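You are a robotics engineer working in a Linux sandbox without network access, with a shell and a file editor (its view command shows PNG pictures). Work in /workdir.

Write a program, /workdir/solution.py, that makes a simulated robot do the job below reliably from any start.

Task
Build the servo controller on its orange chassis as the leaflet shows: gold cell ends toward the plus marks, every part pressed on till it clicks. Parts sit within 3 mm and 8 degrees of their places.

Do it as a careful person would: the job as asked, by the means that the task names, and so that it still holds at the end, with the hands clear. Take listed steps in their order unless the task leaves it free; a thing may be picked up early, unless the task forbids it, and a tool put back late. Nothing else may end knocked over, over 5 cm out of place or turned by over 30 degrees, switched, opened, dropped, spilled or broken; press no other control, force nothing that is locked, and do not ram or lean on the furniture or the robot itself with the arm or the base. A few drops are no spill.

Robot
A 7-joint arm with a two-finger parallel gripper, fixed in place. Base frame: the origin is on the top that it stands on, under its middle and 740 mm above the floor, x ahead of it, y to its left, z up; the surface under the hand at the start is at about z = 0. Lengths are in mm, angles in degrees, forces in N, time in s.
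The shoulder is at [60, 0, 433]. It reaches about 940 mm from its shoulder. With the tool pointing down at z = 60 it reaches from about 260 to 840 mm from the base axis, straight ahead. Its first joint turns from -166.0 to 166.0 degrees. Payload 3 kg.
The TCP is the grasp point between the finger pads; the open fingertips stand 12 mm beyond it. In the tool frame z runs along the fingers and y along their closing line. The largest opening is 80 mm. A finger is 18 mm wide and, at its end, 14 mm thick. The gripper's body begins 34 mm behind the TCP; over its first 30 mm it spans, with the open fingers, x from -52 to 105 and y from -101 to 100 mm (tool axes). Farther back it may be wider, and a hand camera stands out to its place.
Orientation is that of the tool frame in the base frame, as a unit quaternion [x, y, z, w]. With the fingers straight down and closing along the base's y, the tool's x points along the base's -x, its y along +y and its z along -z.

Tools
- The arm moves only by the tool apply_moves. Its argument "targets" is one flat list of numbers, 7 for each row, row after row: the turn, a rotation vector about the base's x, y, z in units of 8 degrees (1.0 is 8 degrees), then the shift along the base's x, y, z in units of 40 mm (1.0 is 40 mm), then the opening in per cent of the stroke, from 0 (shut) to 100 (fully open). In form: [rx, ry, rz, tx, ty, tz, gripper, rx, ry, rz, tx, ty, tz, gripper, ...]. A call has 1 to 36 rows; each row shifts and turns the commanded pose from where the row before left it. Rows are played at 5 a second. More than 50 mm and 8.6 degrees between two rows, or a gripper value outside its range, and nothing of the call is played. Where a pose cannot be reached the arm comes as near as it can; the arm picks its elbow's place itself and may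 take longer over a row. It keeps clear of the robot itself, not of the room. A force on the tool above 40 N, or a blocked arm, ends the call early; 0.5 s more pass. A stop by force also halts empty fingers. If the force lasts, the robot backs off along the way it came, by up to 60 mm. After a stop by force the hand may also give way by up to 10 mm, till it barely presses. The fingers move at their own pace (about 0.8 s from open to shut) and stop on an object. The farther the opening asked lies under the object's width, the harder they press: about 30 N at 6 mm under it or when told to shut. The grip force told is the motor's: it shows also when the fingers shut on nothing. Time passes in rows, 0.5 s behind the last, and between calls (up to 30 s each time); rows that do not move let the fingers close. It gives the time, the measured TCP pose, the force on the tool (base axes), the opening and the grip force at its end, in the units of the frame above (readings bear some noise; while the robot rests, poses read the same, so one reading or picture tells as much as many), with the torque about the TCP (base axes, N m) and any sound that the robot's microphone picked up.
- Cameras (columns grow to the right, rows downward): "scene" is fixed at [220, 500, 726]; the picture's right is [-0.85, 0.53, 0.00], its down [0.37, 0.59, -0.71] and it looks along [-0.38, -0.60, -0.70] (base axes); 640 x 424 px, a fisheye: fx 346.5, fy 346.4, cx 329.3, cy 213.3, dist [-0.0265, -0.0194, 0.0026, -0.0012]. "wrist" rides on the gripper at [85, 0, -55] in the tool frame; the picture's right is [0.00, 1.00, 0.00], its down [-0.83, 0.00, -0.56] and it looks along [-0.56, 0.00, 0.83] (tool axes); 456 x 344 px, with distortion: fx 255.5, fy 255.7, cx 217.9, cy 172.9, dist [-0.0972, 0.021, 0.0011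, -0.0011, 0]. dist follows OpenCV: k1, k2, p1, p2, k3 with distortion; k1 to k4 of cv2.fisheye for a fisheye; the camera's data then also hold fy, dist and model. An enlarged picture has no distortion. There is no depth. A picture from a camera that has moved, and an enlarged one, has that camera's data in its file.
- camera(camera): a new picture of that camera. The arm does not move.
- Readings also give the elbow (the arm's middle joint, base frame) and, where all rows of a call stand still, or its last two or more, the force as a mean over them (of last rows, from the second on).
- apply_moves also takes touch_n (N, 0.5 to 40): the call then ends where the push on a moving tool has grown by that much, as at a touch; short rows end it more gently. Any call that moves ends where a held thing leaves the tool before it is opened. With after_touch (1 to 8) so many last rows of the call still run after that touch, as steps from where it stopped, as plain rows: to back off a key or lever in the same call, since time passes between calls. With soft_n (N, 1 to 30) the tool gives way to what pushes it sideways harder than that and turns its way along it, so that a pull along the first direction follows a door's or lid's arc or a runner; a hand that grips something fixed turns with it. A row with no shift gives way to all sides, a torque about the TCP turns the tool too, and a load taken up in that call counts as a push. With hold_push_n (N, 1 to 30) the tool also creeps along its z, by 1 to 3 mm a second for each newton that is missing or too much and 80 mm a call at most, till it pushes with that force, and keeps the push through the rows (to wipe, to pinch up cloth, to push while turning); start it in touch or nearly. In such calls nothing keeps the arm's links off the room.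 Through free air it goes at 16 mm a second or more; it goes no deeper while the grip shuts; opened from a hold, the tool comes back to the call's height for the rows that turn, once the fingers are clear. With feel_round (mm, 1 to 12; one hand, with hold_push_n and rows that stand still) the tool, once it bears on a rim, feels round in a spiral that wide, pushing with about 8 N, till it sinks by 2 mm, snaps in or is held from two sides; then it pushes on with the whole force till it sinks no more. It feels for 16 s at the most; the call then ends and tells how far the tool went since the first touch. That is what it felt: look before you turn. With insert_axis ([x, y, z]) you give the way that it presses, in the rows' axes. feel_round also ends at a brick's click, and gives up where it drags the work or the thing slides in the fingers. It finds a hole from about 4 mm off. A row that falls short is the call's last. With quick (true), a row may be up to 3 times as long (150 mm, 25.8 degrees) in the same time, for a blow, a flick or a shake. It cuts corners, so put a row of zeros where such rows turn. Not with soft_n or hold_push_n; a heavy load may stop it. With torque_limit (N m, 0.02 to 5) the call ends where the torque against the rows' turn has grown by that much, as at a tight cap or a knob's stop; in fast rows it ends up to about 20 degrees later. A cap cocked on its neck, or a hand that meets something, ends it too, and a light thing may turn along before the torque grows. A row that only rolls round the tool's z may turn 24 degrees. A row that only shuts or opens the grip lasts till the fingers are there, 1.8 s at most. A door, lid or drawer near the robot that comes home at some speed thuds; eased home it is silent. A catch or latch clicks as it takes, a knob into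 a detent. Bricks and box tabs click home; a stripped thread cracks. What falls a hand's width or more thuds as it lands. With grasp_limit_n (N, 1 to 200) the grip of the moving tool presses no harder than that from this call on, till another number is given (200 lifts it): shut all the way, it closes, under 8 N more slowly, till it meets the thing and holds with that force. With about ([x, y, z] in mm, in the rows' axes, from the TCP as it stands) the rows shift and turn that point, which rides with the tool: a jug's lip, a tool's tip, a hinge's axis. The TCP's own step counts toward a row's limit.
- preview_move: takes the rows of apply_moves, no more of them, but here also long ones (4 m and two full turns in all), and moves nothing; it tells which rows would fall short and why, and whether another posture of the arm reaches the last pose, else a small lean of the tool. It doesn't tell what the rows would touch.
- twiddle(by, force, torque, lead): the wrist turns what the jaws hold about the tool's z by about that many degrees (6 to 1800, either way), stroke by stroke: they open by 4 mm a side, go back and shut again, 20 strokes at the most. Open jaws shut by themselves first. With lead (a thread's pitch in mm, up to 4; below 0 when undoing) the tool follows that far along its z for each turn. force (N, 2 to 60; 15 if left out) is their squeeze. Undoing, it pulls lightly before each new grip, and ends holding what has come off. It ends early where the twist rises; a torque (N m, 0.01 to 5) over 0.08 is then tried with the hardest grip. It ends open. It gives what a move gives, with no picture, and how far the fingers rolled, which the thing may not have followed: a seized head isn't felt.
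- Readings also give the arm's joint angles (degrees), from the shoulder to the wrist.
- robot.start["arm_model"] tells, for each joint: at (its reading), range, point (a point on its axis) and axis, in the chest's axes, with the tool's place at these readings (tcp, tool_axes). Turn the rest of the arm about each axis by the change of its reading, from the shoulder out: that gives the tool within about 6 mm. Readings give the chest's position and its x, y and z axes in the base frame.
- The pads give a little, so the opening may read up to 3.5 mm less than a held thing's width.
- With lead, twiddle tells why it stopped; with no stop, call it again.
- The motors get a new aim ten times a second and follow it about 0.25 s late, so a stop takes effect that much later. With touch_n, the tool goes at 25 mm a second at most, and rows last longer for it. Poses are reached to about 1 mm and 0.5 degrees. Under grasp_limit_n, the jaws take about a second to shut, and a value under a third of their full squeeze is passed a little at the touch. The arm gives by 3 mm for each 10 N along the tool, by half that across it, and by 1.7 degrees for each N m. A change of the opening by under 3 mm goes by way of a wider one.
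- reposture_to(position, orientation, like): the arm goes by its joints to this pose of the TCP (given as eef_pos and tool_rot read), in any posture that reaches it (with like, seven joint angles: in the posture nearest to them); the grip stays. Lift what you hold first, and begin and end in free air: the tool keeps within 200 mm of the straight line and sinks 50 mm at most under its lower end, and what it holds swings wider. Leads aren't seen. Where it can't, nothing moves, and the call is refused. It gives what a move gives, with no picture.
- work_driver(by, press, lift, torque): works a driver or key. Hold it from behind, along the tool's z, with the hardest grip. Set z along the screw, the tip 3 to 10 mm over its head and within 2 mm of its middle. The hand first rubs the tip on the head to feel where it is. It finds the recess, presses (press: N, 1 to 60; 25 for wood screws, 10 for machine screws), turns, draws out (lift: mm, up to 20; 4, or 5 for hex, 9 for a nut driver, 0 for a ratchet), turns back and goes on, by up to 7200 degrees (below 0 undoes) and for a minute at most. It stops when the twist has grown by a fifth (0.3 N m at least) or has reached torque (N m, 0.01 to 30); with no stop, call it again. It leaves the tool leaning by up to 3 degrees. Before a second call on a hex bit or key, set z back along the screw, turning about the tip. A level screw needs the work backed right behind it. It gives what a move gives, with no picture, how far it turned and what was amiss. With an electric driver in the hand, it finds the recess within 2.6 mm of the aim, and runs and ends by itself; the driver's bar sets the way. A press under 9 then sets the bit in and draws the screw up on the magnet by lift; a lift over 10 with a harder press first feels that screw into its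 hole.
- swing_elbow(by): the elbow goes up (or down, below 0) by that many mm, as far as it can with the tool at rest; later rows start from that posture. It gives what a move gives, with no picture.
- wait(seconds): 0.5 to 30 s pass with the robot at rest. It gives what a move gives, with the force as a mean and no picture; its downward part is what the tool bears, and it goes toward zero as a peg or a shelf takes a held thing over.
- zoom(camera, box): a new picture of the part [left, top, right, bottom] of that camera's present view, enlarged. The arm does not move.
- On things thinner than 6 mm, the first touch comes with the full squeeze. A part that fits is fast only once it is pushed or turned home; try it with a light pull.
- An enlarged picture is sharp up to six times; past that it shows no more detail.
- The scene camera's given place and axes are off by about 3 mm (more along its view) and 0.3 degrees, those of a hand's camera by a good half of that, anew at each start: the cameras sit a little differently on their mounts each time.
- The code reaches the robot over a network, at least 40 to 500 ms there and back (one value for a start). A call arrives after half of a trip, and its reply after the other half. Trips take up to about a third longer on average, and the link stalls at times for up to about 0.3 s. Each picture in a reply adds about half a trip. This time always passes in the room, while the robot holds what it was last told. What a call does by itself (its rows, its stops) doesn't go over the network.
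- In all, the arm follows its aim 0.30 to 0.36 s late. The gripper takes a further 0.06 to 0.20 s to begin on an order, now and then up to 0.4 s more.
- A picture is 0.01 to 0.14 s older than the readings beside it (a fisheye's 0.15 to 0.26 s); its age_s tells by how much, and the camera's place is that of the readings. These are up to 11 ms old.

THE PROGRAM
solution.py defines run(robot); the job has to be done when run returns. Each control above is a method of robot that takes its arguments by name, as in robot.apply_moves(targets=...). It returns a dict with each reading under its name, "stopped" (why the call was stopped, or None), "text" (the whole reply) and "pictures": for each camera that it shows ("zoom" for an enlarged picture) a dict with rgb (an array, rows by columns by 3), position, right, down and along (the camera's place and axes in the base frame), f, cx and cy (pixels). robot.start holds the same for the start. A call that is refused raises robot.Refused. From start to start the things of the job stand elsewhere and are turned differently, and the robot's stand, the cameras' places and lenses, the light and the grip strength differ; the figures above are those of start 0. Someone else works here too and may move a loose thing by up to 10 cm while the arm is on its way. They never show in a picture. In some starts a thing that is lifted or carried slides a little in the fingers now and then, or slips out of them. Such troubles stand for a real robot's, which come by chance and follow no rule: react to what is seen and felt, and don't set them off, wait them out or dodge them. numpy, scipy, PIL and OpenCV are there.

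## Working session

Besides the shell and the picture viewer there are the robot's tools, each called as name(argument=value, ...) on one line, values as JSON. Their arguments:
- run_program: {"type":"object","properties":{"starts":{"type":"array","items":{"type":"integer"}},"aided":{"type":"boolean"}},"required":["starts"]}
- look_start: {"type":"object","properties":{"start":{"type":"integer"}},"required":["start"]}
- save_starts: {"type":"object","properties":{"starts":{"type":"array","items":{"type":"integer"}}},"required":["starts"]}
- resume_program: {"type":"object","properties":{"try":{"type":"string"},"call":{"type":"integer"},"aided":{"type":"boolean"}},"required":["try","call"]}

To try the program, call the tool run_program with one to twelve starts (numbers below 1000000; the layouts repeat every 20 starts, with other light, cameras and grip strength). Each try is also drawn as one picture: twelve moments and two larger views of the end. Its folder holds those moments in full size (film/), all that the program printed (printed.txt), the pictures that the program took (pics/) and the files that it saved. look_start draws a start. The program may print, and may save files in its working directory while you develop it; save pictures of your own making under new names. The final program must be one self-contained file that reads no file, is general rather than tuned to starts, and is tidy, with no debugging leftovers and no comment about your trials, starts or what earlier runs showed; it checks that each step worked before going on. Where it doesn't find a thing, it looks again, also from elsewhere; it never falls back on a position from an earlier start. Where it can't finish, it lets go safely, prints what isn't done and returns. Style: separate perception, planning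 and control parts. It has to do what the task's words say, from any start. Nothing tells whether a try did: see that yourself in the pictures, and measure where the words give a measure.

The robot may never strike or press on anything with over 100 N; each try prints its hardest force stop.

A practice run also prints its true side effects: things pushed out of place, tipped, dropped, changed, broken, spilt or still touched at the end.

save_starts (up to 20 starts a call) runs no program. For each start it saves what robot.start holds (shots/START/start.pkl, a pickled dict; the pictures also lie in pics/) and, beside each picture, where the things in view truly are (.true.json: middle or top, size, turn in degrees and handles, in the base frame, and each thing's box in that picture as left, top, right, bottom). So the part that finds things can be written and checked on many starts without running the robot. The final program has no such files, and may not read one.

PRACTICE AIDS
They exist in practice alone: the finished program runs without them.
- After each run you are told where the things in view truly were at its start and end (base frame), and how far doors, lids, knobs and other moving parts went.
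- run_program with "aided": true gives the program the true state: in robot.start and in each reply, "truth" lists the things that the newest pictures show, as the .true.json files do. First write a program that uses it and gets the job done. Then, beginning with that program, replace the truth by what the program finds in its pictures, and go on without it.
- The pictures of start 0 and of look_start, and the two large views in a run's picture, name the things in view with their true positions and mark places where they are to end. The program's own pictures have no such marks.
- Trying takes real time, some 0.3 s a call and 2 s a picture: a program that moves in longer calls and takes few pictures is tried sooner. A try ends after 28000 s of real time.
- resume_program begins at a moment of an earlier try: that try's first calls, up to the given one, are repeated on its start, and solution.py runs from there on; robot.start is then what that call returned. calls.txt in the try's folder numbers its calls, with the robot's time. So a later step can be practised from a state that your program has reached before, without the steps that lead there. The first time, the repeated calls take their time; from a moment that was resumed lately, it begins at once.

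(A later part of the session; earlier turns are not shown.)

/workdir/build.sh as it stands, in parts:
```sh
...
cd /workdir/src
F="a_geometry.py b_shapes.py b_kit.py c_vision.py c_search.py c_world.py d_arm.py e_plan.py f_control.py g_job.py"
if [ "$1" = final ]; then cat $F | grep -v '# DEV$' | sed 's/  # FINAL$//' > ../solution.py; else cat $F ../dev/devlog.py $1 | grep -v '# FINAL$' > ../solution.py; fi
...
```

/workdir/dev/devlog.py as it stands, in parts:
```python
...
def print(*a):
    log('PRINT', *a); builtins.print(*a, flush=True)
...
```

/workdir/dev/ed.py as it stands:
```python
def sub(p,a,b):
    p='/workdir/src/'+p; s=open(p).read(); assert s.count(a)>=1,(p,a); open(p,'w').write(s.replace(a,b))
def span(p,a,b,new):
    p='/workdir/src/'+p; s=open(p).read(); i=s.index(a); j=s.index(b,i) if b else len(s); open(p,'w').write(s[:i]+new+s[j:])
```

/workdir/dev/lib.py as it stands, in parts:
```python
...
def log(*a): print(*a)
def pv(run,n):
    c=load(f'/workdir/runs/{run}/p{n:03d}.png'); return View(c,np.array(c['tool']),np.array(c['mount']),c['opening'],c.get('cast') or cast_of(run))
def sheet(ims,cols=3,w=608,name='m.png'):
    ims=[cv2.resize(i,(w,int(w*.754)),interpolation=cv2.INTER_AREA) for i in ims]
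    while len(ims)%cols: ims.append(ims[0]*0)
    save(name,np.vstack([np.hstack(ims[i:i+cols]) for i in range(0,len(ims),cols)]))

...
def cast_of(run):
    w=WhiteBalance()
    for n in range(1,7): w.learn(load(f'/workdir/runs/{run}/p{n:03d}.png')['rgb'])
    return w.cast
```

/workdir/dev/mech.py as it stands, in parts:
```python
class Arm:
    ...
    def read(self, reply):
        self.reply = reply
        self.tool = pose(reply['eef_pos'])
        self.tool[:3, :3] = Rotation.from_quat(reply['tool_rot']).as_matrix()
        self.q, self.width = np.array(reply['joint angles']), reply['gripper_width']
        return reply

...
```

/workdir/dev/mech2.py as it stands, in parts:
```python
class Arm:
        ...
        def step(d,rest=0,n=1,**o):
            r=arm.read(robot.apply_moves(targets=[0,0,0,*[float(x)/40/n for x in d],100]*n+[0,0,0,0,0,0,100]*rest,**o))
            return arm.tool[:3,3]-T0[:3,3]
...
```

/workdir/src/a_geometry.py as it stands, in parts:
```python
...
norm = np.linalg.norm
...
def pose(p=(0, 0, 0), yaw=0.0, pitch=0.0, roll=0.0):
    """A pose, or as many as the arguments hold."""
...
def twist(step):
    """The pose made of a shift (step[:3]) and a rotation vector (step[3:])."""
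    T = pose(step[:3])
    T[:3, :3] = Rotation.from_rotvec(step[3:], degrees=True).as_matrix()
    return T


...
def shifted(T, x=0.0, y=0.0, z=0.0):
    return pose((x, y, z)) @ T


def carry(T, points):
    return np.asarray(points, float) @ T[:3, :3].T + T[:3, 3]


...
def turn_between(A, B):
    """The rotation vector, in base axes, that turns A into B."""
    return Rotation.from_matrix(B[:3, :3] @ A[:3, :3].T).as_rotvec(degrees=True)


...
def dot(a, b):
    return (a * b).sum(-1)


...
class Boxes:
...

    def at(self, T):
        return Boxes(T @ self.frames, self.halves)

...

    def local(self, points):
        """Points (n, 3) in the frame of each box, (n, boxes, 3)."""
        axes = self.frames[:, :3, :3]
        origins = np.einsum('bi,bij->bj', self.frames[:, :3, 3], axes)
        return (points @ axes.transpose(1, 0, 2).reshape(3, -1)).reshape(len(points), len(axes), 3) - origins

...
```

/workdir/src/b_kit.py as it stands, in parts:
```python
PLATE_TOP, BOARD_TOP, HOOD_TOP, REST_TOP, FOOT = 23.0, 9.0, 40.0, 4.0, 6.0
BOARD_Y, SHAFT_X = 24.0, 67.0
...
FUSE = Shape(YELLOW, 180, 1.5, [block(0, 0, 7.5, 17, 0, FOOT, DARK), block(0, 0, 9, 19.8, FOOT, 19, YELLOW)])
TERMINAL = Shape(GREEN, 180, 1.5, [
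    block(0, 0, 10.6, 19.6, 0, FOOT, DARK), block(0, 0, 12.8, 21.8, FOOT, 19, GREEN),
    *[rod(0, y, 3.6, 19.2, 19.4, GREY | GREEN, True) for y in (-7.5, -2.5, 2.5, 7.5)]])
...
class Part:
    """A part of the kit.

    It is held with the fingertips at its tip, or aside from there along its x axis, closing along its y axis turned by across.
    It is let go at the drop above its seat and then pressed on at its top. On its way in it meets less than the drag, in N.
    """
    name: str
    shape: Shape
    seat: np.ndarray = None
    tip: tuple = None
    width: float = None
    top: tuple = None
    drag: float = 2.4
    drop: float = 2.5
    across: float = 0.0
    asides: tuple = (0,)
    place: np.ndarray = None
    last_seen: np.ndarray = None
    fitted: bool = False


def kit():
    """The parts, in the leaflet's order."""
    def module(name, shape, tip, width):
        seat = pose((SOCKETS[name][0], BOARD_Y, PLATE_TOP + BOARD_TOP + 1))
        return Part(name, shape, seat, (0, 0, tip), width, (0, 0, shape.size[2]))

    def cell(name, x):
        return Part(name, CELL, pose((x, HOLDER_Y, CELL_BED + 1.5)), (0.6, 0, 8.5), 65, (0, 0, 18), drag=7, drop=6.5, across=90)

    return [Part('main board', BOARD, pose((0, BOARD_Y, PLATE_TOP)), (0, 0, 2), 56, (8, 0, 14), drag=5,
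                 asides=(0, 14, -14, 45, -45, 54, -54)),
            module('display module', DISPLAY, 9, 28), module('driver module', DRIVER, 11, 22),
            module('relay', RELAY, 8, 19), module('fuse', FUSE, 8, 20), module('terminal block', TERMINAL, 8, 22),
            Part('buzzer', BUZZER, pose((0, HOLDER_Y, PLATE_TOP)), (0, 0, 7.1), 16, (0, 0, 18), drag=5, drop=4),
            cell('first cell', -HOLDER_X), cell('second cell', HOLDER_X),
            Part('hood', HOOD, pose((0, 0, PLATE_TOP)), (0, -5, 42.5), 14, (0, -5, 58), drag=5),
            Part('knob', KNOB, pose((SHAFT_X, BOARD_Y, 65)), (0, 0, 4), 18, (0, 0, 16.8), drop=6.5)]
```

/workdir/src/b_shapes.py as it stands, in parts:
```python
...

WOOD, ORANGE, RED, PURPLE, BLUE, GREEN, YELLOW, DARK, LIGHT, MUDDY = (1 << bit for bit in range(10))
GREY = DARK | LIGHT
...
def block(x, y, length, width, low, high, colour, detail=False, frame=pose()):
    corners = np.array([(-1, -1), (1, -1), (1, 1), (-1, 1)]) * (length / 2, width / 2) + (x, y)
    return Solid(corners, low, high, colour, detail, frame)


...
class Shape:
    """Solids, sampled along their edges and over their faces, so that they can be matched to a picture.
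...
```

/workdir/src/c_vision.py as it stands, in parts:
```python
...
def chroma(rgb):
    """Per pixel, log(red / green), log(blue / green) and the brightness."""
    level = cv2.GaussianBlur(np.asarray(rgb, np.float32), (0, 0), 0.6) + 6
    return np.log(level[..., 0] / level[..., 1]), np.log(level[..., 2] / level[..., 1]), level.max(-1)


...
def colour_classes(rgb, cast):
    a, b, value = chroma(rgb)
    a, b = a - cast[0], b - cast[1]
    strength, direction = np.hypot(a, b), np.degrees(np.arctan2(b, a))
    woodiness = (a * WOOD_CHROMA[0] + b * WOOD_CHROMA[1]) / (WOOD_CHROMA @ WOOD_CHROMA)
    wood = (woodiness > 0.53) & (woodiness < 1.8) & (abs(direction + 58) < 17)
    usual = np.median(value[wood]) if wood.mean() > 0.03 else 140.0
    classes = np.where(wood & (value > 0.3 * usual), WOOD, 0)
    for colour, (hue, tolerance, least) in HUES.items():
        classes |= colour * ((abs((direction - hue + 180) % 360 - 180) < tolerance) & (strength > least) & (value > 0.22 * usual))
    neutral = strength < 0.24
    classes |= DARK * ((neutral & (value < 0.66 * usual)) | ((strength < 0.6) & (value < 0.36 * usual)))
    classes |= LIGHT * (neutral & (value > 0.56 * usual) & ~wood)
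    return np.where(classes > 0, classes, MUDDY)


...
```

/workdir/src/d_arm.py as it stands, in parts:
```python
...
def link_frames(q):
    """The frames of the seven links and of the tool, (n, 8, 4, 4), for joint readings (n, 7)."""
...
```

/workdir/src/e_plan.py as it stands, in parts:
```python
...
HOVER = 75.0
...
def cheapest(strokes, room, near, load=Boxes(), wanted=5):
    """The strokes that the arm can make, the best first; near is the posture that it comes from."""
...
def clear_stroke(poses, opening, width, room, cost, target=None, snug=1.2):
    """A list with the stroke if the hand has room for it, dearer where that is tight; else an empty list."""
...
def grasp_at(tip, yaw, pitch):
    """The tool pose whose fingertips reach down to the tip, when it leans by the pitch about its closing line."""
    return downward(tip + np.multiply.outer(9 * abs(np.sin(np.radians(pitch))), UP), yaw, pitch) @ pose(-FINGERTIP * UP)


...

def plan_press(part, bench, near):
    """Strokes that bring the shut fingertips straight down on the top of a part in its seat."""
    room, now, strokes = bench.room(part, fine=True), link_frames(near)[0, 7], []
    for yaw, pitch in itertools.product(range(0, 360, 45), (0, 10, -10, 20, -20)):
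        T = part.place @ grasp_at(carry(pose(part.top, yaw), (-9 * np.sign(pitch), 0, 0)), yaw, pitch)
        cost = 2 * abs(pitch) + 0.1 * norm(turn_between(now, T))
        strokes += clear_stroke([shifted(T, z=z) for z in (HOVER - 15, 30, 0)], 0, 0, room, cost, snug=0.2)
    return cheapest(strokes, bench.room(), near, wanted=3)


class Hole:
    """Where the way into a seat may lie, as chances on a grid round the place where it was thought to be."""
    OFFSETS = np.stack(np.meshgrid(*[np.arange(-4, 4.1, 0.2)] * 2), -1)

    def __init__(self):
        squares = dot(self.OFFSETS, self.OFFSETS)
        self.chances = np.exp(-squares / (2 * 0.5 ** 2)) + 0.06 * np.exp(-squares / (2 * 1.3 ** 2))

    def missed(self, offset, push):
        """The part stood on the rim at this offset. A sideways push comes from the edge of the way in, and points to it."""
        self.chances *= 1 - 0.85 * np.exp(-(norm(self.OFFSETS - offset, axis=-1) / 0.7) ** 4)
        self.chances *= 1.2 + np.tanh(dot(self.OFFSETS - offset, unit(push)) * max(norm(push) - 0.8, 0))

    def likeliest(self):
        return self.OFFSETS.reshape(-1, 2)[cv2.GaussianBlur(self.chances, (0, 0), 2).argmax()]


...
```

```bash
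cd /workdir; grep -n -B6 -A6 'pop' runs/035_start47/log.txt | cut -c1-170 | head -60; echo ------; grep -n -B6 -A6 'pop' runs/035_start49/log.txt | cut -c1-170 | head -50; echo -----; grep -n -B6 -A6 'pop' runs/034_start41/log.txt | cut -c1-170 | head -40; grep -l pop runs/*/log.txt
```

```text
131-[134] == knob  cpu 51 call 648
132-[136]  hover 0.91 32 33 [ -18.   33.   20.  133.  -39.   28. -184.] T[-0.3  0.3  0.6] yaw 0.0 tilt 0
133-[138]   z [ 0.1  0.1 -0. ] 0.66
134-[140]   shut 16.6 [-0.3  1.1 -0.2] [-0.3 -0.3  0. ] [0. 0. 0.] 0.64 T[ 1.3 -0.2 -1. ] yaw 0.0 tilt 0 in tool [-0.1  0.1 17.2] 45.5
135-[140]  seat 4 [ -32.   13.   27.  153.  -25.   26. -184.] centred by [-0.   0.1  0. ]
136-[140]   in    [-1.7  0.  -5.9] [-0.8 -0.7 -0.4]
137:[140]     call 691 snap, pop None [-0.2 -0.   1. ]
138-[140]    force before/after 1.6 [-0.2 -0.   1. ] z 3.9
139-[140]   press knob [ 0.6 -0.3  0.8] [-0.3 -0.7 15. ] 1
140-[140] PRINT Trouble with the knob: it did not click.
141-[142]  hover 0.77 18 33 [-29.  12.  20. 159. -24.  11. -53.] T[0.  0.4 0.8] yaw 0.0 tilt 0
142-[144]   z [-0.  -0.2  0.4] 0.74
143-[146]   shut 17.1 [ 0.5  0.1 -0.2] [-0.   0.6  0. ] [0. 0. 0.] 0.79 T[ 0.5 -0.3 -0.3] yaw 0.0 tilt 0 in tool [-0.3  0.1 16. ] -89.9
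144:[146]     call 715 pop None [-0.7  0.2  0.7]
145-[146]  seat 1 [-33.  12.  24. 159. -27.  11. -51.] centred by [-0.   0.1  0. ]
146-[146]     call 731 snap None [-0.2 -0.   1.3]
147-[146]    force before/after 0.9 [-0.2 -0.   1.3] z -0.3
148-[146]   in    [-0.3 -0.1 -6.2] [ 0.1  0.2 -1.3]
149-[146]   press knob [0.9 0.1 0.6] [-2.1 -0.6 15.5] 2
150-[146]   press hood [ 0.1 -0.4  0.6] [-0.6 -3.  18.4] 2
151-[146] PRINT Trouble with the knob: it did not click.
152-[148]  hover 0.76 29 33 [-28.  12.  20. 159. -21.  11.  35.] T[0.  0.4 1.8] yaw 0.0 tilt 0
153-[150]   z [-0.9  0.3  1.4] 0.72
154-[152]   shut 17.1 [-0.4 -0.1 -0. ] [0.6 0.1 0. ] [0. 0. 0.] 0.75 T[ 0.6 -0.1 -0.4] yaw -0.0 tilt 0 in tool [-1.   0.  16.2] 180.0
155:[152]     call 781 pop, pop, pop None [ 0.5  0.3 -0.1]
156-[152]  seat 0 [-30.  12.  22. 159. -24.  11.  37.] centred by [-0.  0.  0.]
157-[152]   in    [-0.6 -0.6 -6.1] [0.2 0.5 0.2]
158-[152]     call 808 snap None [1.2 0.4 1.9]
159-[152]    force before/after 1.2 [1.2 0.4 1.9] z 4.2
160-[152]   press knob [0.4 0.5 0.6] [-1.8  0.4 15.6] 3
161-[152]     call 824 snap None [ 0.1 -0.1  1.9]
162-[152]    force before/after -0.7 [ 0.1 -0.1  1.9] z 3.4
163-[152]   press hood [ 0.2 -0.3  0.4] [-1.  -0.5 15.2] 4
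164-[152] PRINT Trouble with the knob: it did not click.
165-[154]  hover 0.73 13 33 [  19.   22.  -24.  138. -157.  -13. -182.] T[0.  0.4 1.8] yaw 0.0 tilt 0
166-[156]   z [-1.2  0.4  1.7] 0.69
167-[158]   shut 16.9 [ 0.1  0.7 -0.1] [-0.1 -0.2  0. ] [0. 0. 0.] 0.85 T[-0.1 -0.1 -0. ] yaw 0.0 tilt 0 in tool [ 0.8  0.1 17.3] -179.8
168:[158]     call 845 pop, pop None [-0.3 -0.5 -0.9]
169-[158] DEV [  19.9   23.3  -27.3  136.7 -149.8  -14.7 -191. ] [  16.6   23.   -21.9  135.5 -159.1  -14.5 -180.5]
170-[158]  seat 2 [  17.   23.  -22.  136. -159.  -14. -180.] centred by [0.  0.1 0. ]
171-[158]   in    [-1.6 -0.4 -6.5] [ 1.5  1.2 -0.7]
172-[158]     call 874 snap None [0.  0.3 1.8]
173-[158]    force before/after 1.8 [0.  0.3 1.8] z 3.9
174-[158]   press knob [ 0.  -0.2  0.6] [-1.5  1.6 14.3] 5
------
70-[86]   z [ 0.  -0.  -0.1] 0.85
71-[88]   shut 21.1 [ 0.2 -0.4 -0.2] [-0.7  0.4  0. ] [0. 0. 0.] 0.76 T[ 0.8 -0.1 -0.6] yaw -0.7 tilt 0 in tool [-1.1  0.2 19.6] -0.0
72-[88]  seat 12 [ -45.   20.   30.  158.  112.  -11. -174.] centred by [0.  0.2 0. ]
73-[88]   touch [-0.7 -0.4 -5. ] [-0.9 -0.2 -2. ]
74-[88]   touch [-0.8 -0.4 -3.3] [-3.8  0.6 -2.6]
75-[88]   in    [-1.   0.5 -2.3] [-1.9 -2.8 -1.6]
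76:[88]     call 400 snap, pop None [0.5 0.7 3.2]
77-[88]    force before/after 2.1 [0.5 0.7 3.2] z 3.8
78-[88]   press terminal block [-0.1 -0.3  0.7] [ 0.1  1.1 16.9] 1
79-[88] PRINT Trouble with the terminal block: it did not click.
80-[90]  hover 0.53 10 37 [ -47.   21.   32.  158.  112.  -12. -174.] T[ 0.2 -0.1  0.6] yaw 0.1 tilt 0
81-[92]   z [-0.6  0.2  0.7] 0.48
82-[94]  hover 0.7 9 37 [ -44.   20.   30.  159.  112.  -11. -172.] T[ 3.1 -3.6  0.6] yaw 0.0 tilt 0
83-[96]   z [-0.4 -0.4  0.6] 0.61
84-[98]   shut 20.9 [0.2 0.2 0.1] [0.4 0.  0. ] [0. 0. 0.] 0.29 T[ 0.1  0.4 -0. ] yaw -0.4 tilt 0 in tool [-0.  -0.3 20.1] 0.1
85:[98]     call 432 pop None [ 0.1  0.4 -0.3]
86-[98]  seat 5 [ -45.   21.   30.  156.  118.  -12. -180.] centred by [-0.  -0.3  0. ]
87-[98]   in    [-0.  -0.4 -2.1] [ 0.1  0.1 -0.1]
88-[98] DEV [ -40.5   21.    24.8  155.2  122.4  -10.3 -185. ] [ -42.1   20.6   27.8  157.6  112.8  -10.5 -173.9]
89-[98]     call 462 snap None [-0.2 -0.1  0.5]
90-[98]    force before/after 0.7 [-0.2 -0.1  0.5] z 3.8
91-[98]   press terminal block [-0.1 -0.1  0.6] [-0.3 -1.2 15.6] 2
-----
139-[148] == knob  cpu 44 call 721
140-[150]  hover 0.77 29 33 [   5.   25.   -4.  150.   37.   15. -171.] T[-0.6 -0.4  0.6] yaw -0.0 tilt 0
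141-[152]   z [-0.6  0.4 -0.6] 0.74
142-[154]   shut 17.0 [-0.  -0.9  0.4] [-0.7  0.7  0. ] [0. 0. 0.] 0.73 T[ 1.1 -0.2 -0.9] yaw 0.0 tilt 0 in tool [-0.3 -0.  18.4] -45.3
143-[154]  seat 14 [  97.   33.  -75.  160.   74.   43. -181.] centred by [ 0. -0.  0.]
144-[154]   touch [-1.1 -0.1 -9.2] [-1.2  0.1 -1.7]
145:[154]     call 760 pop None [-1.1  1.1  0.4]
146-[154]    force before/after 1.1 [-1.1  1.1  0.4] z 2.4
147-[154]   in    [-0.7  0.3 -4.9] [-1.6  0.1 -0.1]
148-[154]     call 772 snap None [ 0.5 -0.4  1.5]
149-[154]    force before/after 1.0 [ 0.5 -0.4  1.5] z 3.9
150-[154]   press knob [ 0.3 -0.2  0.9] [ 0.5 -0.4  1.5] 10
151-[154] PRINT The servo controller is built.
runs/034_start41/log.txt
runs/035_start47/log.txt
runs/035_start49/log.txt
runs/037_start48/log.txt
```

```bash
cd /workdir; cat runs/036_start49/printed.txt | cut -c1-250 | head -60; echo ----; cat runs/037_start48/printed.txt | cut -c1-250 | head -70
```

```text
t: 699.8
eef_pos: [284.7, -130.4, 65.3]
tool_rot: [-0.382, 0.924, -0.002, 0.001]
wrist_force: [-0.4, -0.3, 1.8]
mean force: [-0.03, 0.33, 1.54]
ft_torque: [0.03, 0.02, -0.01]
gripper_width: 0.0
grasp_force: 27.7
joint angles: [-6.7, 31.7, -6.6, 151.0, 128.1, 4.3, -185.4]
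elbow: [293.0, -35.6, 659.7]
joints allow a turn about the tool's z of: [350.0, -80.0]
chest position: [-0.0, -0.3, 433.0]
chest axes: [[1.0, 0.0, 0.0], [0.0, 1.0, 0.0], [0.0, 0.0, 1.0]]
heard: snap
[('main b', 49.0, [23.0, 75.0], 0), ('displa', 42.0, [33.0, 50.0], 0), ('driver', 43.0, [33.0, 54.0], 0), ('relay', 45.0, [34.0, 56.0], 0), ('fuse', 43.0, [33.0, 53.0], 0), ('termin', 43.0, [33.0, 53.0], 0)]
0 0
[('main b', 49.0, [23.0, 75.0], 0), ('displa', 42.0, [33.0, 50.0], 0), ('driver', 43.0, [33.0, 54.0], 0), ('relay', 45.0, [34.0, 56.0], 0), ('fuse', 43.0, [33.0, 53.0], 0), ('termin', 43.0, [33.0, 53.0], 0)]
----
 pull [-2.7  0.4  0.3] 0 0
 pull [-2.8  0.2 -0.1] 0 0
 pull [-2.8  0.4  0.5] 0 0
 pull [-2.8  0.1  0.1] 0 0
 pull [-1.2 -0.3  0.2] 1 0
pulled 0 1 [('main b', 50.0, [24.0, 76.0]), ('displa', 43.0, [34.0, 52.0]), ('driver', 44.0, [34.0, 55.0]), ('relay', 45.0, [34.0, 56.0]), ('fuse', 45.0, [35.0, 55.0]), ('termin', 44.0, [34.0, 54.0]), ('buzzer', 32.0, [23.0, 42.0]), ('lithiu', 36.0, 
 push 79.6 [ 0.1 -0.2 -0.1] 1 0
 push 78.6 [ 0.2 -0.   0. ] 1 0
 push 77.6 [0.1 0.  0.2] 1 0
 push 77.6 [-0.1 -0.   0.1] 1 0
 push 76.0 [ 0.1 -0.5  1.3] 1 0
 push 75.4 [ 0.7 -0.4  3.8] 1 1
pushed [('main b', 49.0, [23.0, 75.0]), ('displa', 42.0, [33.0, 50.0]), ('driver', 43.0, [33.0, 54.0]), ('relay', 44.0, [33.0, 55.0]), ('fuse', 44.0, [34.0, 54.0]), ('termin', 43.0, [33.0, 53.0]), ('buzzer', 32.0, [23.0, 42.0]), ('lithiu', 36.0, [27.
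 pull [0.  0.1 0.4] 0 0
 pull [-2.8 -1.3  0.5] 0 0
 pull [-3.  -1.3  0.4] 0 0
 pull [-0.4  0.1 -0.7] 1 0
pulled 0 1 [('main b', 50.0, [24.0, 76.0]), ('displa', 43.0, [34.0, 52.0]), ('driver', 44.0, [34.0, 55.0]), ('relay', 45.0, [34.0, 56.0]), ('fuse', 45.0, [35.0, 55.0]), ('termin', 44.0, [34.0, 54.0]), ('buzzer', 32.0, [23.0, 42.0]), ('lithiu', 36.0, 
0 0 [('main b', 49.0, [23.0, 75.0]), ('displa', 42.0, [33.0, 50.0]), ('driver', 43.0, [33.0, 54.0]), ('relay', 44.0, [33.0, 55.0]), ('fuse', 44.0, [34.0, 54.0]), ('termin', 43.0, [33.0, 53.0]), ('buzzer', 32.0, [23.0, 42.0]), ('lithiu', 36.0, [27.0, 
```

```bash
cd /workdir; tail -22 runs/037_start48/log.txt | cut -c1-200; echo; sed -n 91,125p runs/035_start49/log.txt | cut -c1-150; ls runs/035_start49 | grep -v '^p[0-9]' | head -40
```

```text
[136] PRINT  push 78.6 [ 0.2 -0.   0. ] 1 0
[136] PRINT  push 77.6 [0.1 0.  0.2] 1 0
[136] PRINT  push 77.6 [-0.1 -0.   0.1] 1 0
[136] PRINT  push 76.0 [ 0.1 -0.5  1.3] 1 0
[136]     call 687 snap None [ 0.7 -0.4  3.8]
[136] PRINT  push 75.4 [ 0.7 -0.4  3.8] 1 1
[137] PRINT pushed [('main b', 49.0, [23.0, 75.0]), ('displa', 42.0, [33.0, 50.0]), ('driver', 43.0, [33.0, 54.0]), ('relay', 44.0, [33.0, 55.0]), ('fuse', 44.0, [34.0, 54.0]), ('termin', 43.0, [33.0,
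[137] PRINT  pull [0.  0.1 0.4] 0 0
[137] PRINT  pull [-2.8 -1.3  0.5] 0 0
[137] PRINT  pull [-3.  -1.3  0.4] 0 0
[137]     call 700 pop None [-0.4  0.1 -0.7]
[137] PRINT  pull [-0.4  0.1 -0.7] 1 0
[138] PRINT pulled 0 1 [('main b', 50.0, [24.0, 76.0]), ('displa', 43.0, [34.0, 52.0]), ('driver', 44.0, [34.0, 55.0]), ('relay', 45.0, [34.0, 56.0]), ('fuse', 45.0, [35.0, 55.0]), ('termin', 44.0, [3
[140]  hover 0.92 15 33 [ 20.  27.  -5. 151.  43.   3. -26.] T[ 0.2 -0.6  0.6] yaw 0.0 tilt 0
[142]   z [-0.1 -0.2  0.9] 0.92
[144]   shut 16.9 [-0.8  0.3  0.5] [-0.1 -0.1  0. ] [0. 0. 0.] 0.95 T[-0.   0.2 -0.4] yaw 0.0 tilt 0 in tool [-0.8 -0.1 16.7] 179.9
[144]  seat 11 [-12.  18.  45. 156. 132. -17. -34.] centred by [-0.  -0.1  0. ]
[144]   in    [-0.8  0.2 -6.1] [ 0.2  0.3 -0.2]
[144]     call 750 snap, snap None [0.4 0.5 1.2]
[144]    force before/after 1.7 [0.4 0.5 1.2] z 3.3
[144]   press knob [0.3 1.  0.3] [0.4 0.5 1.2] 2
[145] PRINT 0 0 [('main b', 49.0, [23.0, 75.0]), ('displa', 42.0, [33.0, 50.0]), ('driver', 43.0, [33.0, 54.0]), ('relay', 44.0, [33.0, 55.0]), ('fuse', 44.0, [34.0, 54.0]), ('termin', 43.0, [33.0, 53

[98]   press terminal block [-0.1 -0.1  0.6] [-0.3 -1.2 15.6] 2
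[98]   press fuse [ 0.2 -0.1  1.2] [-0.3  1.  16.2] 2
[98]   press relay [-0.2 -0.3  1.1] [-0.5  1.3 16.3] 2
[98]   press driver module [0.4 0.2 0.5] [-0.5  1.4 16.2] 2
[98]   press display module [ 0.5 -0.3  0.9] [-0.9  2.  16.4] 2
[98] PRINT Trouble with the terminal block: it did not click.
[100]  hover 0.5 9 37 [ -46.   20.   31.  158.  113.  -12. -175.] T[ 0.2 -0.1  0.6] yaw 0.1 tilt 0
[100] PRINT The terminal block is not where it was.
[100] PRINT Giving up: the terminal block would not go on.
[100] PRINT Not fitted: terminal block, buzzer, first cell, second cell, hood, knob.
bench.pkl
c120.pkl
c167.pkl
c220.pkl
c268.pkl
c342.pkl
c72.pkl
calls.txt
film
film.png
log.txt
pics
printed.txt
solution.py
```

```bash
cd /workdir; grep -l -E "left the tool|slipped" runs/*/log.txt; for f in $(grep -l -E "left the tool|slipped" runs/*/log.txt); do echo "## $f"; grep -n -B3 -A3 -E "left the tool" $f | cut -c1-190 | head -24; done; grep -n "main board'" src_bak4/b_kit.py; ls runs | wc -l
```

```text
runs/034_start44/log.txt
runs/035_start50/log.txt
## runs/034_start44/log.txt
97-[93]   z [ 0.2 -0.1  0.2] 0.92
98-[95]   shut 19.0 [ 0.1  0.6 -0.5] [-0.5  0.3  0. ] [0.  0.  0.6] 0.83 T[ 1.1 -0.2 -0.3] yaw -1.1 tilt 0 in tool [ 0.1  0.  19.6] 179.5
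99-[95]  seat 13 [  10.   17.  -20.  161. -117.   -6.   18.] centred by [0. 0. 0.]
100:[95]     call 511 None stopped in row 3: the held thing left the tool; the commanded pose is now the measured one [ 0.2  0.1 -0.2]
101-[95]     short [-0.5  0.1  0.2] [ 0.2  0.1 -0.2]
102-[95]   touch [ -0.    0.5 -15.5] [-0.1 -0.2  0.2]
103-[95] PRINT Trouble with the fuse: the fingers have shut.
## runs/035_start50/log.txt
96-[147]   z [ 1.1  0.3 -1. ] 0.87
97-[149]   shut 14.4 [ 1.6  0.7 -1.4] [0.  0.3 0. ] [0. 0. 0.] 0.89 T[ 0.9 -0.2 -0.1] yaw 0.0 tilt 0 in tool [ 2.5  0.2 24.9] -157.3
98-[149] REFUSED 70 [ -5.4  26.8   4.6 148.  -79.2   0.8  64. ] [  23.8   13.6  -20.4  160.4 -145.8   -8.3  -38. ] it found no way there; nothing moved 14.4
99:[149]     call 527 thud the held thing left the tool; the commanded pose is now the measured one [0.4 0.3 0.3]
100:[149] PRINT Trouble with the buzzer: the arm was stopped: the held thing left the tool; the commanded pose is now the measured one.
101-[149] PRINT The buzzer has slipped out of the fingers.
102-[150] TRUTH [316.   81.9 128.3] [('main board', [294.0, 50.0, 49.0], 0, [23.0, 75.0]), ('display module', [294.0, 110.0, 42.0], 0, [33.0, 50.0]), ('driver module', [294.0, 79.0, 43.0], 0
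103-[155]   seek ['buzzer'] [(0.51, array([381.3,  74.7,   0. ]))]
84:    return [Part('main board', BOARD, pose((0, BOARD_Y, PLATE_TOP)), [(x, 0, 2) for x in (0, 14, -14, 45, -45, 54, -54)], 56,
77
```

```bash
cd /workdir; sed -n 84,87p src_bak4/b_kit.py; tail -12 runs/034_start44/log.txt | cut -c1-220; echo; tail -22 runs/035_start50/log.txt | cut -c1-260; grep -n -E '^ *(50[0-9]|51[0-2])\b' runs/034_start44/calls.txt | cut -c1-150;  grep -n -E '^ *(51[7-9]|52[0-9])\b' runs/035_start50/calls.txt | cut -c1-150; grep -i -l -E "slip|slid" runs/*/printed.txt
```

```text
    return [Part('main board', BOARD, pose((0, BOARD_Y, PLATE_TOP)), [(x, 0, 2) for x in (0, 14, -14, 45, -45, 54, -54)], 56,
                 (8, 23, BOARD_TOP), push=12),
            module('display module', DISPLAY, 9, 28), module('driver module', DRIVER, 11, 22),
            module('relay', RELAY, 8, 19), module('fuse', FUSE, 8, 20), module('terminal block', TERMINAL, 8, 22),
[268]   seek ['fuse'] [(0.5, array([195.3, 459.1,   0. ]))]
[270]   seek ['fuse'] [(0.5, array([195.3, 459.1,   0. ]))]
[272]   seek ['fuse'] [(0.5, array([195.3, 459.1,   0. ]))]
[273]   seek ['fuse'] [(0.5, array([195.3, 459.1,   0. ]))]
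[274]   seek ['fuse'] [(0.5, array([195.3, 459.1,   0. ]))]
[278]   seek ['fuse'] [(0.5, array([195.3, 459.1,   0. ]))]
[278] PRINT Could not look at [278. 167.]: there is no clear way for the arm
[278] PRINT Could not look at [ 18. 252.]: there is no clear way for the arm
[279]   seek ['fuse'] [(0.5, array([195.3, 459.1,   0. ]))]
[279] PRINT Trouble with the fuse: it was not found.
[279] PRINT Giving up: the fuse would not go on.
[279] PRINT Not fitted: fuse, terminal block, buzzer, first cell, second cell, hood, knob.

[189]   seek ['buzzer'] [(0.61, array([385.3,  71.1,   0. ])), (0.42, array([196.6, 518.4,   0. ])), (0.43, array([273.4, 540.2,   0. ]))]
[193]   seek ['buzzer'] [(0.61, array([385.3,  71.1,   0. ])), (0.42, array([196.6, 518.4,   0. ])), (0.43, array([273.4, 540.2,   0. ]))]
[198]   seek ['buzzer'] [(0.61, array([385.3,  71.1,   0. ])), (0.42, array([196.6, 518.4,   0. ])), (0.43, array([273.4, 540.2,   0. ])), (0.4, array([501.3, 614.5,   0. ]))]
[204]   seek ['buzzer'] [(0.61, array([385.3,  71.1,   0. ])), (0.42, array([196.6, 518.4,   0. ])), (0.43, array([273.4, 540.2,   0. ])), (0.4, array([501.3, 614.5,   0. ]))]
[204] DEV [-19.2  -4.1  14.9 142.9 -12.1  57.9  -0.6] [ -9.1  -3.9   4.6 142.8 -12.7  58.1   0. ]
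[209]   seek ['buzzer'] [(0.61, array([385.3,  71.1,   0. ])), (0.42, array([196.6, 518.4,   0. ])), (0.43, array([273.4, 540.2,   0. ])), (0.4, array([501.3, 614.5,   0. ]))]
[217]   seek ['buzzer'] [(0.61, array([385.3,  71.1,   0. ])), (0.42, array([196.6, 518.4,   0. ])), (0.43, array([273.4, 540.2,   0. ])), (0.4, array([501.3, 614.5,   0. ]))]
[228]   seek ['buzzer'] [(0.61, array([385.3,  71.1,   0. ])), (0.42, array([196.6, 518.4,   0. ])), (0.43, array([273.4, 540.2,   0. ])), (0.4, array([501.3, 614.5,   0. ]))]
[228] PRINT Could not look at [193. 205.]: there is no clear way for the arm
[228] PRINT Could not look at [ -2. 273.]: there is no clear way for the arm
[233]   seek ['buzzer'] [(0.61, array([385.3,  71.1,   0. ])), (0.42, array([196.6, 518.4,   0. ])), (0.43, array([273.4, 540.2,   0. ])), (0.4, array([501.3, 614.5,   0. ]))]
[235]   seek ['buzzer'] [(0.61, array([385.3,  71.1,   0. ])), (0.42, array([196.6, 518.4,   0. ])), (0.43, array([273.4, 540.2,   0. ])), (0.41, array([492.5, 614.5,   0. ]))]
[236]   seek ['buzzer'] [(0.61, array([385.3,  71.1,   0. ])), (0.42, array([196.6, 518.4,   0. ])), (0.43, array([273.4, 540.2,   0. ])), (0.41, array([492.5, 614.5,   0. ]))]
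[236] PRINT Could not look at [501. 614.]: there is no clear way for the arm
[238]  hover 0.62 81 31 [   1.   21.    8.  160.   -6.    4. -148.] T[-1.3  4.9 -1.1] yaw 0.0 tilt 90
[240]   z [-2.8  0.7 -3.8] 0.59
[242]  hover 0.61 72 31 [   4.   21.    6.  159.   -5.    4. -157.] T[-5.3  2.5 -1.1] yaw 0.0 tilt 90
[244]   z [-3.   0.8 -3.8] 0.53
[246]  hover 0.54 71 31 [   3.   21.    6.  159.   -9.    5. -157.] T[-5.5  2.1 -1.1] yaw 0.0 tilt 90
[248]   z [-1.7  0.  -2.8] 0.5
[248] PRINT Giving up: the buzzer would not go on.
[248] PRINT Not fitted: buzzer, first cell, second cell, hood, knob.
500:500 656.4 s apply_moves
501:501 657.9 s apply_moves
502:502 657.9 s camera
503:503 658.1 s zoom
504:504 659.3 s apply_moves
505:505 660.6 s apply_moves
506:506 662.9 s reposture_to
507:507 665.0 s reposture_to
508:508 668.0 s apply_moves
509:509 669.3 s apply_moves
510:510 670.6 s apply_moves
511:511 672.5 s apply_moves
512:512 674.2 s apply_moves
517:517 743.9 s zoom
518:518 745.8 s apply_moves
519:519 747.4 s apply_moves
520:520 750.5 s apply_moves
521:521 752.1 s apply_moves
522:522 752.5 s camera
523:523 752.8 s zoom
524:524 754.2 s apply_moves
525:525 755.7 s apply_moves
526:526 758.0 s reposture_to
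527:527 760.3 s reposture_to
528:528 762.1 s apply_moves
529:529 764.6 s apply_moves
runs/012_start0/printed.txt
runs/021_start4/printed.txt
runs/027_start4/printed.txt
runs/034_start44/printed.txt
runs/035_start50/printed.txt
```

```bash
cd /workdir/dev; export OMP_NUM_THREADS=1; export PYTHONPATH=.:$PYTHONPATH; cat > t30.py <<'E'
from lib import *
vs=[pv('035_start50',n) for n in (150,151,152,155)]+[pv('035_start49',n) for n in (79,80)]
sheet([v.rgb for v in vs],3)
E
python t30.py; ls ../runs/035_start50/pics | head -5;  ls ../runs/035_start50/pics | wc -l; ls ../runs/035_start50/pics | grep -c scene
```

```text
000_scene.json
000_scene.png
000_wrist.json
000_wrist.png
002_wrist.json
500
2
```

View /workdir/dev/m.png

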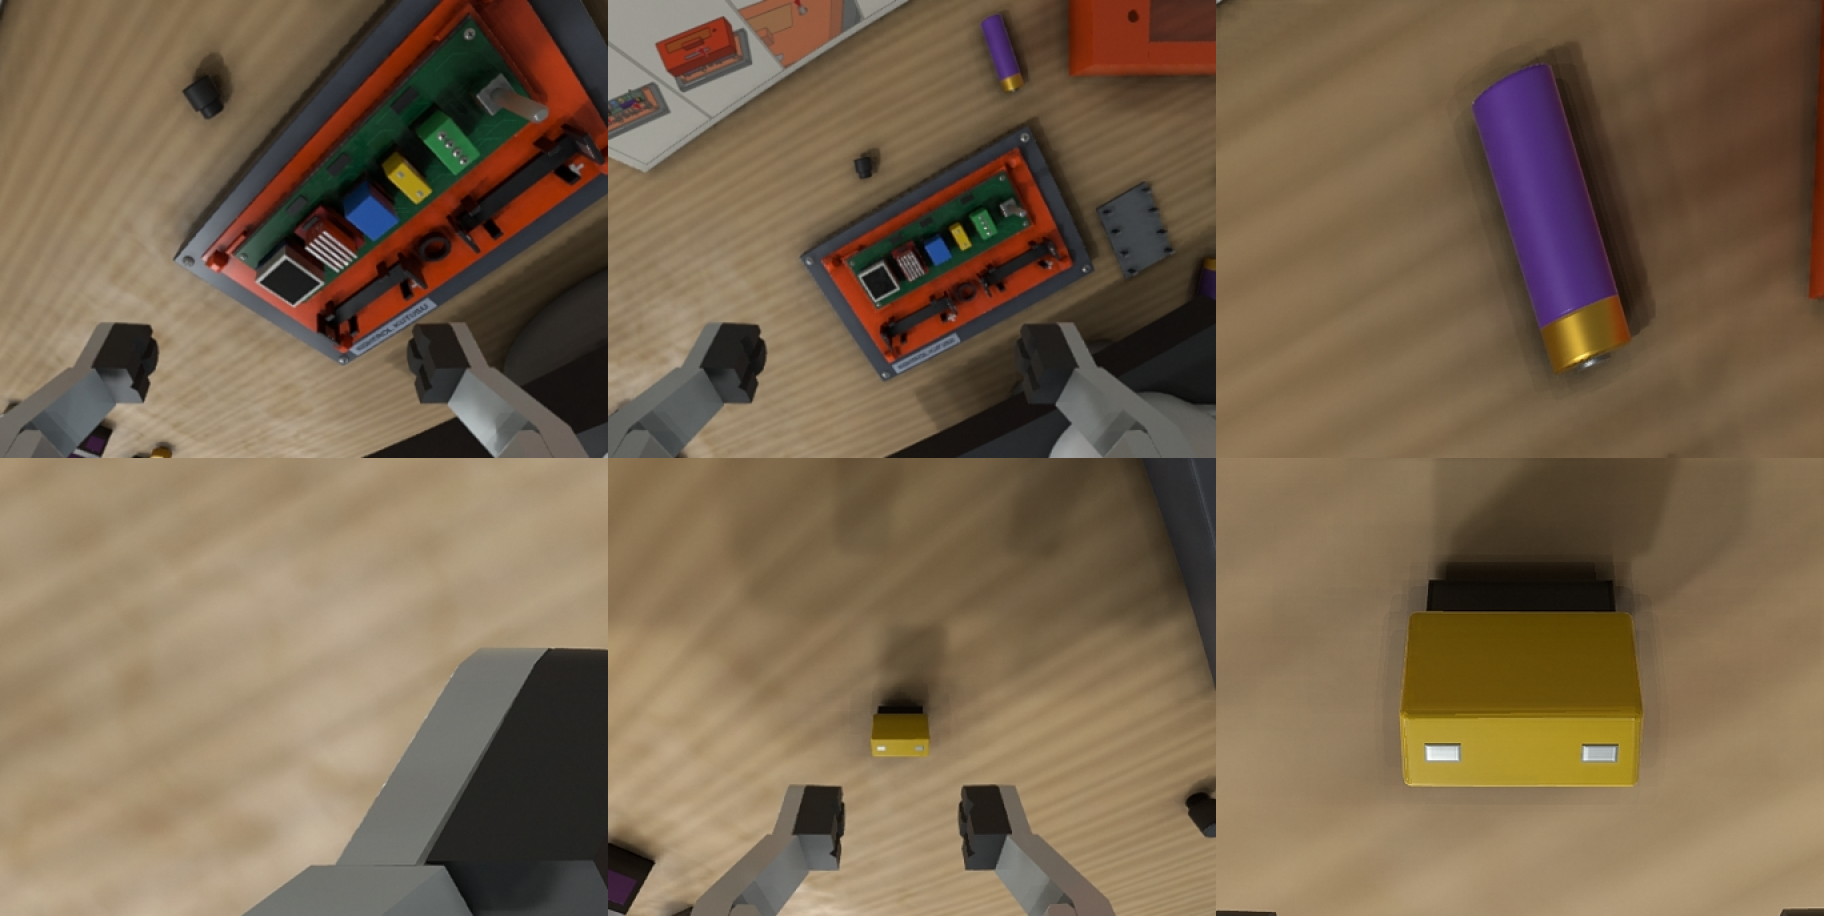

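```bash
cd /workdir/dev; export OMP_NUM_THREADS=1; export PYTHONPATH=.:$PYTHONPATH; cat > t31.py <<'E'
from lib import *
import re,os
fs=sorted(glob.glob('/workdir/runs/02[89]_*')+glob.glob('/workdir/runs/03[45]_*'))
for f in fs:
    f=os.path.basename(f); txt=open(f'/workdir/runs/{f}/log.txt').read(); out=f[-7:]
    for name in ('main board','terminal block'):
        m=re.search(r'== '+name+r'.*\n(?:.*\n)*?\[(\d+)\]  hover',txt)
        if not m: continue
        try: v=pv(f,int(m.group(1)))
        except Exception as e: out+=' ERR'; continue
        a,b,val=chroma(v.rgb); c=cast_of(f); a=a-c[0]; b=b-c[1]
        g=cv2.erode(((v.classes&GREEN)>0).astype(np.uint8),np.ones((5,5)))>0; w=(v.classes&WOOD)>0
        if g.sum()<50: continue
        us=np.median(val[w]); 
        out+=f'  | {name[:4]} us {us:3.0f} v '+' '.join('%.2f'%x for x in np.percentile(val[g]/us,[5,25,75,97]))+' dir '+' '.join('%.0f'%x for x in np.percentile(np.degrees(np.arctan2(b,a))[g]%360-360,[5,50,95]))+' s %.2f'%np.median(np.hypot(a,b)[g])
    print(out)
E
python t31.py
```

```text
Traceback (most recent call last):
  File "/workdir/dev/t31.py", line 5, in <module>
    f=os.path.basename(f); txt=open(f'/workdir/runs/{f}/log.txt').read(); out=f[-7:]
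                               ~~~~^^^^^^^^^^^^^^^^^^^^^^^^^^^^^^
FileNotFoundError: [Errno 2] No such file or directory: '/workdir/runs/028_start20/log.txt'
```

```bash
cd /workdir/dev; export OMP_NUM_THREADS=1; export PYTHONPATH=.:$PYTHONPATH; sed -i "s#txt=open(f'/workdir/runs/{f}/log.txt').read()#txt=open(glob.glob(f'/workdir/runs/{f}/[lp][or][gi]*.txt')[0] if not os.path.exists(f'/workdir/runs/{f}/log.txt') else f'/workdir/runs/{f}/log.txt').read()#" t31.py; python t31.py; ls ../runs | tr '\n' ' '
```

```text
start20
start21
start22
start23
start24
start25
start26
start27
start28
start29
start30
start31
start32
start33
start34
start35
start36
start37
start38
start39
start40  | main us 163 v 0.34 0.44 0.57 0.62 dir -159 -155 -149 s 0.91  | term us 183 v 0.41 0.44 1.02 1.04 dir -146 -145 -126 s 0.69
start41  | main us 156 v 0.36 0.40 0.54 0.73 dir -154 -152 -147 s 0.68  | term us 145 v 0.54 0.56 1.05 1.10 dir -147 -145 -125 s 0.94
start43  | main us 145 v 0.37 0.49 0.58 0.62 dir -161 -155 -148 s 0.92  | term us 167 v 0.63 0.67 0.85 0.93 dir -148 -147 -136 s 1.04
start44  | main us 152 v 0.32 0.44 0.53 0.57 dir -160 -156 -150 s 0.94
start42  | main us 178 v 0.30 0.38 0.51 0.67 dir -155 -152 -148 s 0.69  | term us 188 v 0.34 0.36 1.04 1.06 dir -145 -142 -126 s 0.78
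start45  | main us 189 v 0.26 0.32 0.57 0.70 dir -155 -151 -149 s 0.64  | term us 164 v 0.63 0.66 0.90 0.93 dir -148 -147 -137 s 1.07
start46
start47  | main us 154 v 0.31 0.42 0.59 0.84 dir -157 -153 -141 s 0.76  | term us 179 v 0.42 0.45 0.97 1.01 dir -145 -144 -127 s 0.80
start48  | main us 176 v 0.34 0.43 0.53 0.73 dir -156 -153 -148 s 0.72  | term us 145 v 0.74 0.78 0.95 1.04 dir -149 -147 -140 s 1.07
start49  | main us 164 v 0.33 0.42 0.53 0.73 dir -156 -153 -150 s 0.72  | term us 123 v 0.57 0.60 1.01 1.05 dir -148 -147 -131 s 1.06
start50  | main us 153 v 0.31 0.43 0.56 0.61 dir -160 -155 -150 s 0.96  | term us 134 v 0.48 0.50 0.97 1.00 dir -148 -146 -123 s 1.03
start51  | main us 149 v 0.36 0.53 0.63 0.67 dir -161 -155 -150 s 0.88  | term us 185 v 0.43 0.45 0.87 0.90 dir -148 -146 -127 s 0.88
002_start1 003_start0 004_start0 005_start0 006_start0 007_start11 008_start0 009_start0 010_start0 010_start3 011_start0 011_start14 011_start15 011_start18 011_start6 011_start7 011_start9 012_start0 013_start0 014_start0 015_start0 016_start0 017_start0 018_start0 019_start0 020_start0 021_start1 021_start2 021_start3 021_start4 022_start0 023_start0 024_start0 025_start1 025_start4 026_start2 026_start4 027_start2 027_start4 028_start20 028_start21 028_start22 028_start23 028_start24 028_start25 028_start26 028_start27 028_start28 028_start29 029_start30 029_start31 029_start32 029_start33 029_start34 029_start35 029_start36 029_start37 029_start38 029_start39 030_start33 031_start33 032_start33 033_start33 034_start40 034_start41 034_start43 034_start44 035_start42 035_start45 035_start46 035_start47 035_start48 035_start49 035_start50 035_start51 036_start49 037_start48 
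```

```bash
cd /workdir; cp -r src src_bak5; cd dev; export OMP_NUM_THREADS=1; export PYTHONPATH=.:$PYTHONPATH; cat ed.py; cat dry.py; cat > e40.py <<'E'
from ed import *
# geometry
sub('a_geometry.py','''    """The pose made of a shift (step[:3]) and a rotation vector (step[3:])."""
    T = pose(step[:3])
    T[:3, :3] = Rotation.from_rotvec(step[3:], degrees=True).as_matrix()
''','''    """The pose made of a shift (step[:3]) and a rotation vector (step[3:]), or one for each row of steps."""
    T = pose(step[..., :3])
    T[..., :3, :3] = Rotation.from_rotvec(step[..., 3:], degrees=True).as_matrix()
''')
sub('a_geometry.py','''    def at(self, T):
''','''    def __iter__(self):
        return map(Boxes, self.frames, self.halves)

    def at(self, T):
''')
sub('a_geometry.py','''    def local(self, points):
''','''    def lowest(self, poses):
        """For each pose of these boxes, the height of their lowest corner."""
        rows = (np.reshape(poses, (-1, 1, 4, 4)) @ self.frames)[:, :, 2]
        return (rows[..., 3] - dot(abs(rows[..., :3]), self.halves)).min(1)

    def local(self, points):
''')
# colours, kit
sub('b_shapes.py','WOOD, ORANGE, RED, PURPLE, BLUE, GREEN, YELLOW, DARK, LIGHT, MUDDY = (1 << bit for bit in range(10))','WOOD, ORANGE, RED, PURPLE, BLUE, GREEN, LIME, YELLOW, DARK, LIGHT, MUDDY = (1 << bit for bit in range(11))')
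sub('b_kit.py','''TERMINAL = Shape(GREEN, 180, 1.5, [
    block(0, 0, 10.6, 19.6, 0, FOOT, DARK), block(0, 0, 12.8, 21.8, FOOT, 19, GREEN),''','''TERMINAL = Shape(LIME, 180, 1.5, [
    block(0, 0, 10.6, 19.6, 0, FOOT, DARK), block(0, 0, 12.8, 21.8, FOOT, 19, LIME),''')
sub('c_vision.py','''    neutral = strength < 0.24
''','''    classes |= LIME * (((classes & GREEN) > 0) & ((direction % 360 > 210) | (value > 0.75 * usual)))
    neutral = strength < 0.24
''')
sub('b_kit.py','''    It is let go at the drop above its seat and then pressed on at its top. On''','''    It is let go at the drop above its seat and then pressed on at one of its tops. On''')
sub('b_kit.py','    top: tuple = None\n','    tops: list = None\n')
sub('b_kit.py','width, (0, 0, shape.size[2]))','width, [(0, 0, shape.size[2])])')
sub('b_kit.py','65, (0, 0, 18), drag=7','65, [(0, 0, 18)], drag=7')
sub('b_kit.py','''56, (8, 0, 14), drag=5,
                 asides=''','''56, [(8, 23, BOARD_TOP), (SHAFT_X, 0, 51)],
                 drag=5, asides=''')
sub('b_kit.py','16, (0, 0, 18), drag=5','16, [(0, 0, 18)], drag=5')
sub('b_kit.py','14, (0, -5, 58), drag=5','14, [(0, -5, 58)], drag=5')
sub('b_kit.py','18, (0, 0, 16.8), drop','18, [(0, 0, 16.8)], drop')
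span('e_plan.py','def plan_press(','class Hole:','''def plan_press(part, bench, near):
    """Strokes that bring the shut fingertips straight down on the first top of a part in its seat that they can get to."""
    room, now = bench.room(part, fine=True) + part.shape.boxes.at(shifted(part.place, z=-1.5)), link_frames(near)[0, 7]
    for top in part.tops:
        strokes = []
        for yaw, pitch in itertools.product(range(0, 360, 45), (0, 10, -10, 20, -20)):
            T = part.place @ grasp_at(carry(pose(top, yaw), (-9 * np.sign(pitch), 0, 0)), yaw, pitch)
            cost = 2 * abs(pitch) + 0.1 * norm(turn_between(now, T))
            strokes += clear_stroke([shifted(T, z=z) for z in (HOVER - 15, 30, 0)], 0, 0, room, cost, snug=0.2)
        if strokes := cheapest(strokes, bench.room(), near, wanted=3):
            return strokes
    return []


''')
E
python e40.py; grep -n "class Hole" -B3 ../src/e_plan.py
```

```text
def sub(p,a,b):
    p='/workdir/src/'+p; s=open(p).read(); assert s.count(a)>=1,(p,a); open(p,'w').write(s.replace(a,b))
def span(p,a,b,new):
    p='/workdir/src/'+p; s=open(p).read(); i=s.index(a); j=s.index(b,i) if b else len(s); open(p,'w').write(s[:i]+new+s[j:])
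from t18 import *
import builtins, re as _re
LOG=[]
def log(*a): LOG.append(' '.join(map(str,a)))
def checkpoint(*a): pass
def keep(*a): pass
def truth(*a): return ''
import t7, lib
G=dict(vars(lib)); G.update(log=log,checkpoint=checkpoint,keep=keep,truth=truth,print=log)
for f in ('f_control','g_job'): exec(compile(open(f'/workdir/src/{f}.py').read(),f,'exec'),G)
class FakeArm(G['Arm']):
    def __init__(self,aim):
        q=postures_for(aim); self.posture=q[(comfort(q,HAND_BODY,Boxes())-abs(q[:,2])/200).argmax()]; self.tool=self.aim=aim; self.opening=self.width=80; self.clicks=0; self.force=np.zeros(3); self.held=None
    def move(self,T=None,opening=None,**k):
        if opening is not None: self.opening=min(opening,80); self.width=max(self.opening,self.held or 0)
        if T is not None:
            for s in np.linspace(0,1,5)[1:]:
                X=twist(np.r_[0,0,0,s*turn_between(self.aim,T)])@self.aim; X[:3,3]=self.aim[:3,3]+s*(T-self.aim)[:3,3]
                q=postures_for(X,1.0)
                if not len(q): raise Trouble('DRY unreachable')
                self.posture=q[norm(q-self.posture,axis=1).argmin()]
            self.tool=self.aim=T
        return True
    def ease_down(self,level,most):
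        if self.opening==0 and self.held is None: self.clicks+=1
        return self.move(shifted(self.aim,z=level-self.aim[2,3]))
    def swing(self,goal): self.posture=goal; self.tool=self.aim=link_frames(goal)[0,7]
class Dry(G['Fitter']):
    def take(self,part,strokes):
        arm=self.arm; s=arm.travel(strokes,self.bench.room()); arm.go(s.poses[-1],s.opening)
        log(' take',part.name,round(s.cost),'lean',round(np.degrees(np.arccos(-.99999*s.poses[-1][2,2]))),'at',(inv(part.place)@s.poses[-1])[:3,3].round())
        part.place=squeezed(part.shape,part.place,s.poses[-1])[0]
        arm.held=np.ptp(carry(part.place,part.shape.corners)@s.poses[-1][:3,1]) if part.shape.size.max()<100 else part.width; arm.move(opening=0)
        self.hold=G['Hold'](part,part.place,inv(part.place)@s.poses[-1],arm.width); self.bench.note(part,None); arm.go(s.poses[0]); return True
    def let_go(self,by):
        super().let_go(by); self.arm.held=None
TRUE={(1,'buzzer'):(279,223,0),(7,'hood'):(597,-267,153),(17,'main board'):(437,540,90),(18,'driver module'):(443,417,49)}
RESTS={16:(228.5,-113.5,91),18:(208.7,-20.2,38),9:(126,-156,-45)}
def bench_dry(L):
    B,d=bench_of(L)
    for v in B.views: v.clear=v.clear>0
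    if L in RESTS: B.cell_rest=CELL_REST.boxes.at(pose((*RESTS[L][:2],0),RESTS[L][2]))
    elif len(B.cell_rest.frames): B.cell_rest=CELL_REST.boxes.at(B.cell_rest.frames[0]@pose(-CELL_REST.middle))
    for p in B.parts:
        if p.place is None: x,y,a=TRUE[L,p.name]; p.place=pose((x,y,0),a)
        p.place=B.settled(p.shape,p.place)
    B.map_out(); return B,d
def dry(B,aim,verbose=False):
    LOG.clear(); arm=FakeArm(aim); F=Dry(arm,B,None); G['TRIES']=4; t=time.time(); ok=True
    try:
        for p in B.parts:
            if not p.fitted: F.fit(p)
    except Trouble as e: log('FAILED',e); ok=False
    bad=[l for l in LOG if verbose or 'Trouble' in l or 'FAILED' in l or 'way of' in l]
    return f"ok {ok} parks {sum('park' in l for l in LOG)} t {time.time()-t:.0f} "+('\n' if verbose else ' | ').join(dict.fromkeys(bad) if not verbose else bad)
if __name__=='__main__':
    Ls=[int(a) for a in sys.argv[1:] if a!='v'] or range(20)
    for L in Ls:
        B,d=bench_dry(L); builtins.print(L,B.chassis[:2,3].round(),round(heading(B.chassis)),dry(B,d['aim'],'v' in sys.argv),flush=True)
138-    return []
139-
140-
141:class Hole:
```

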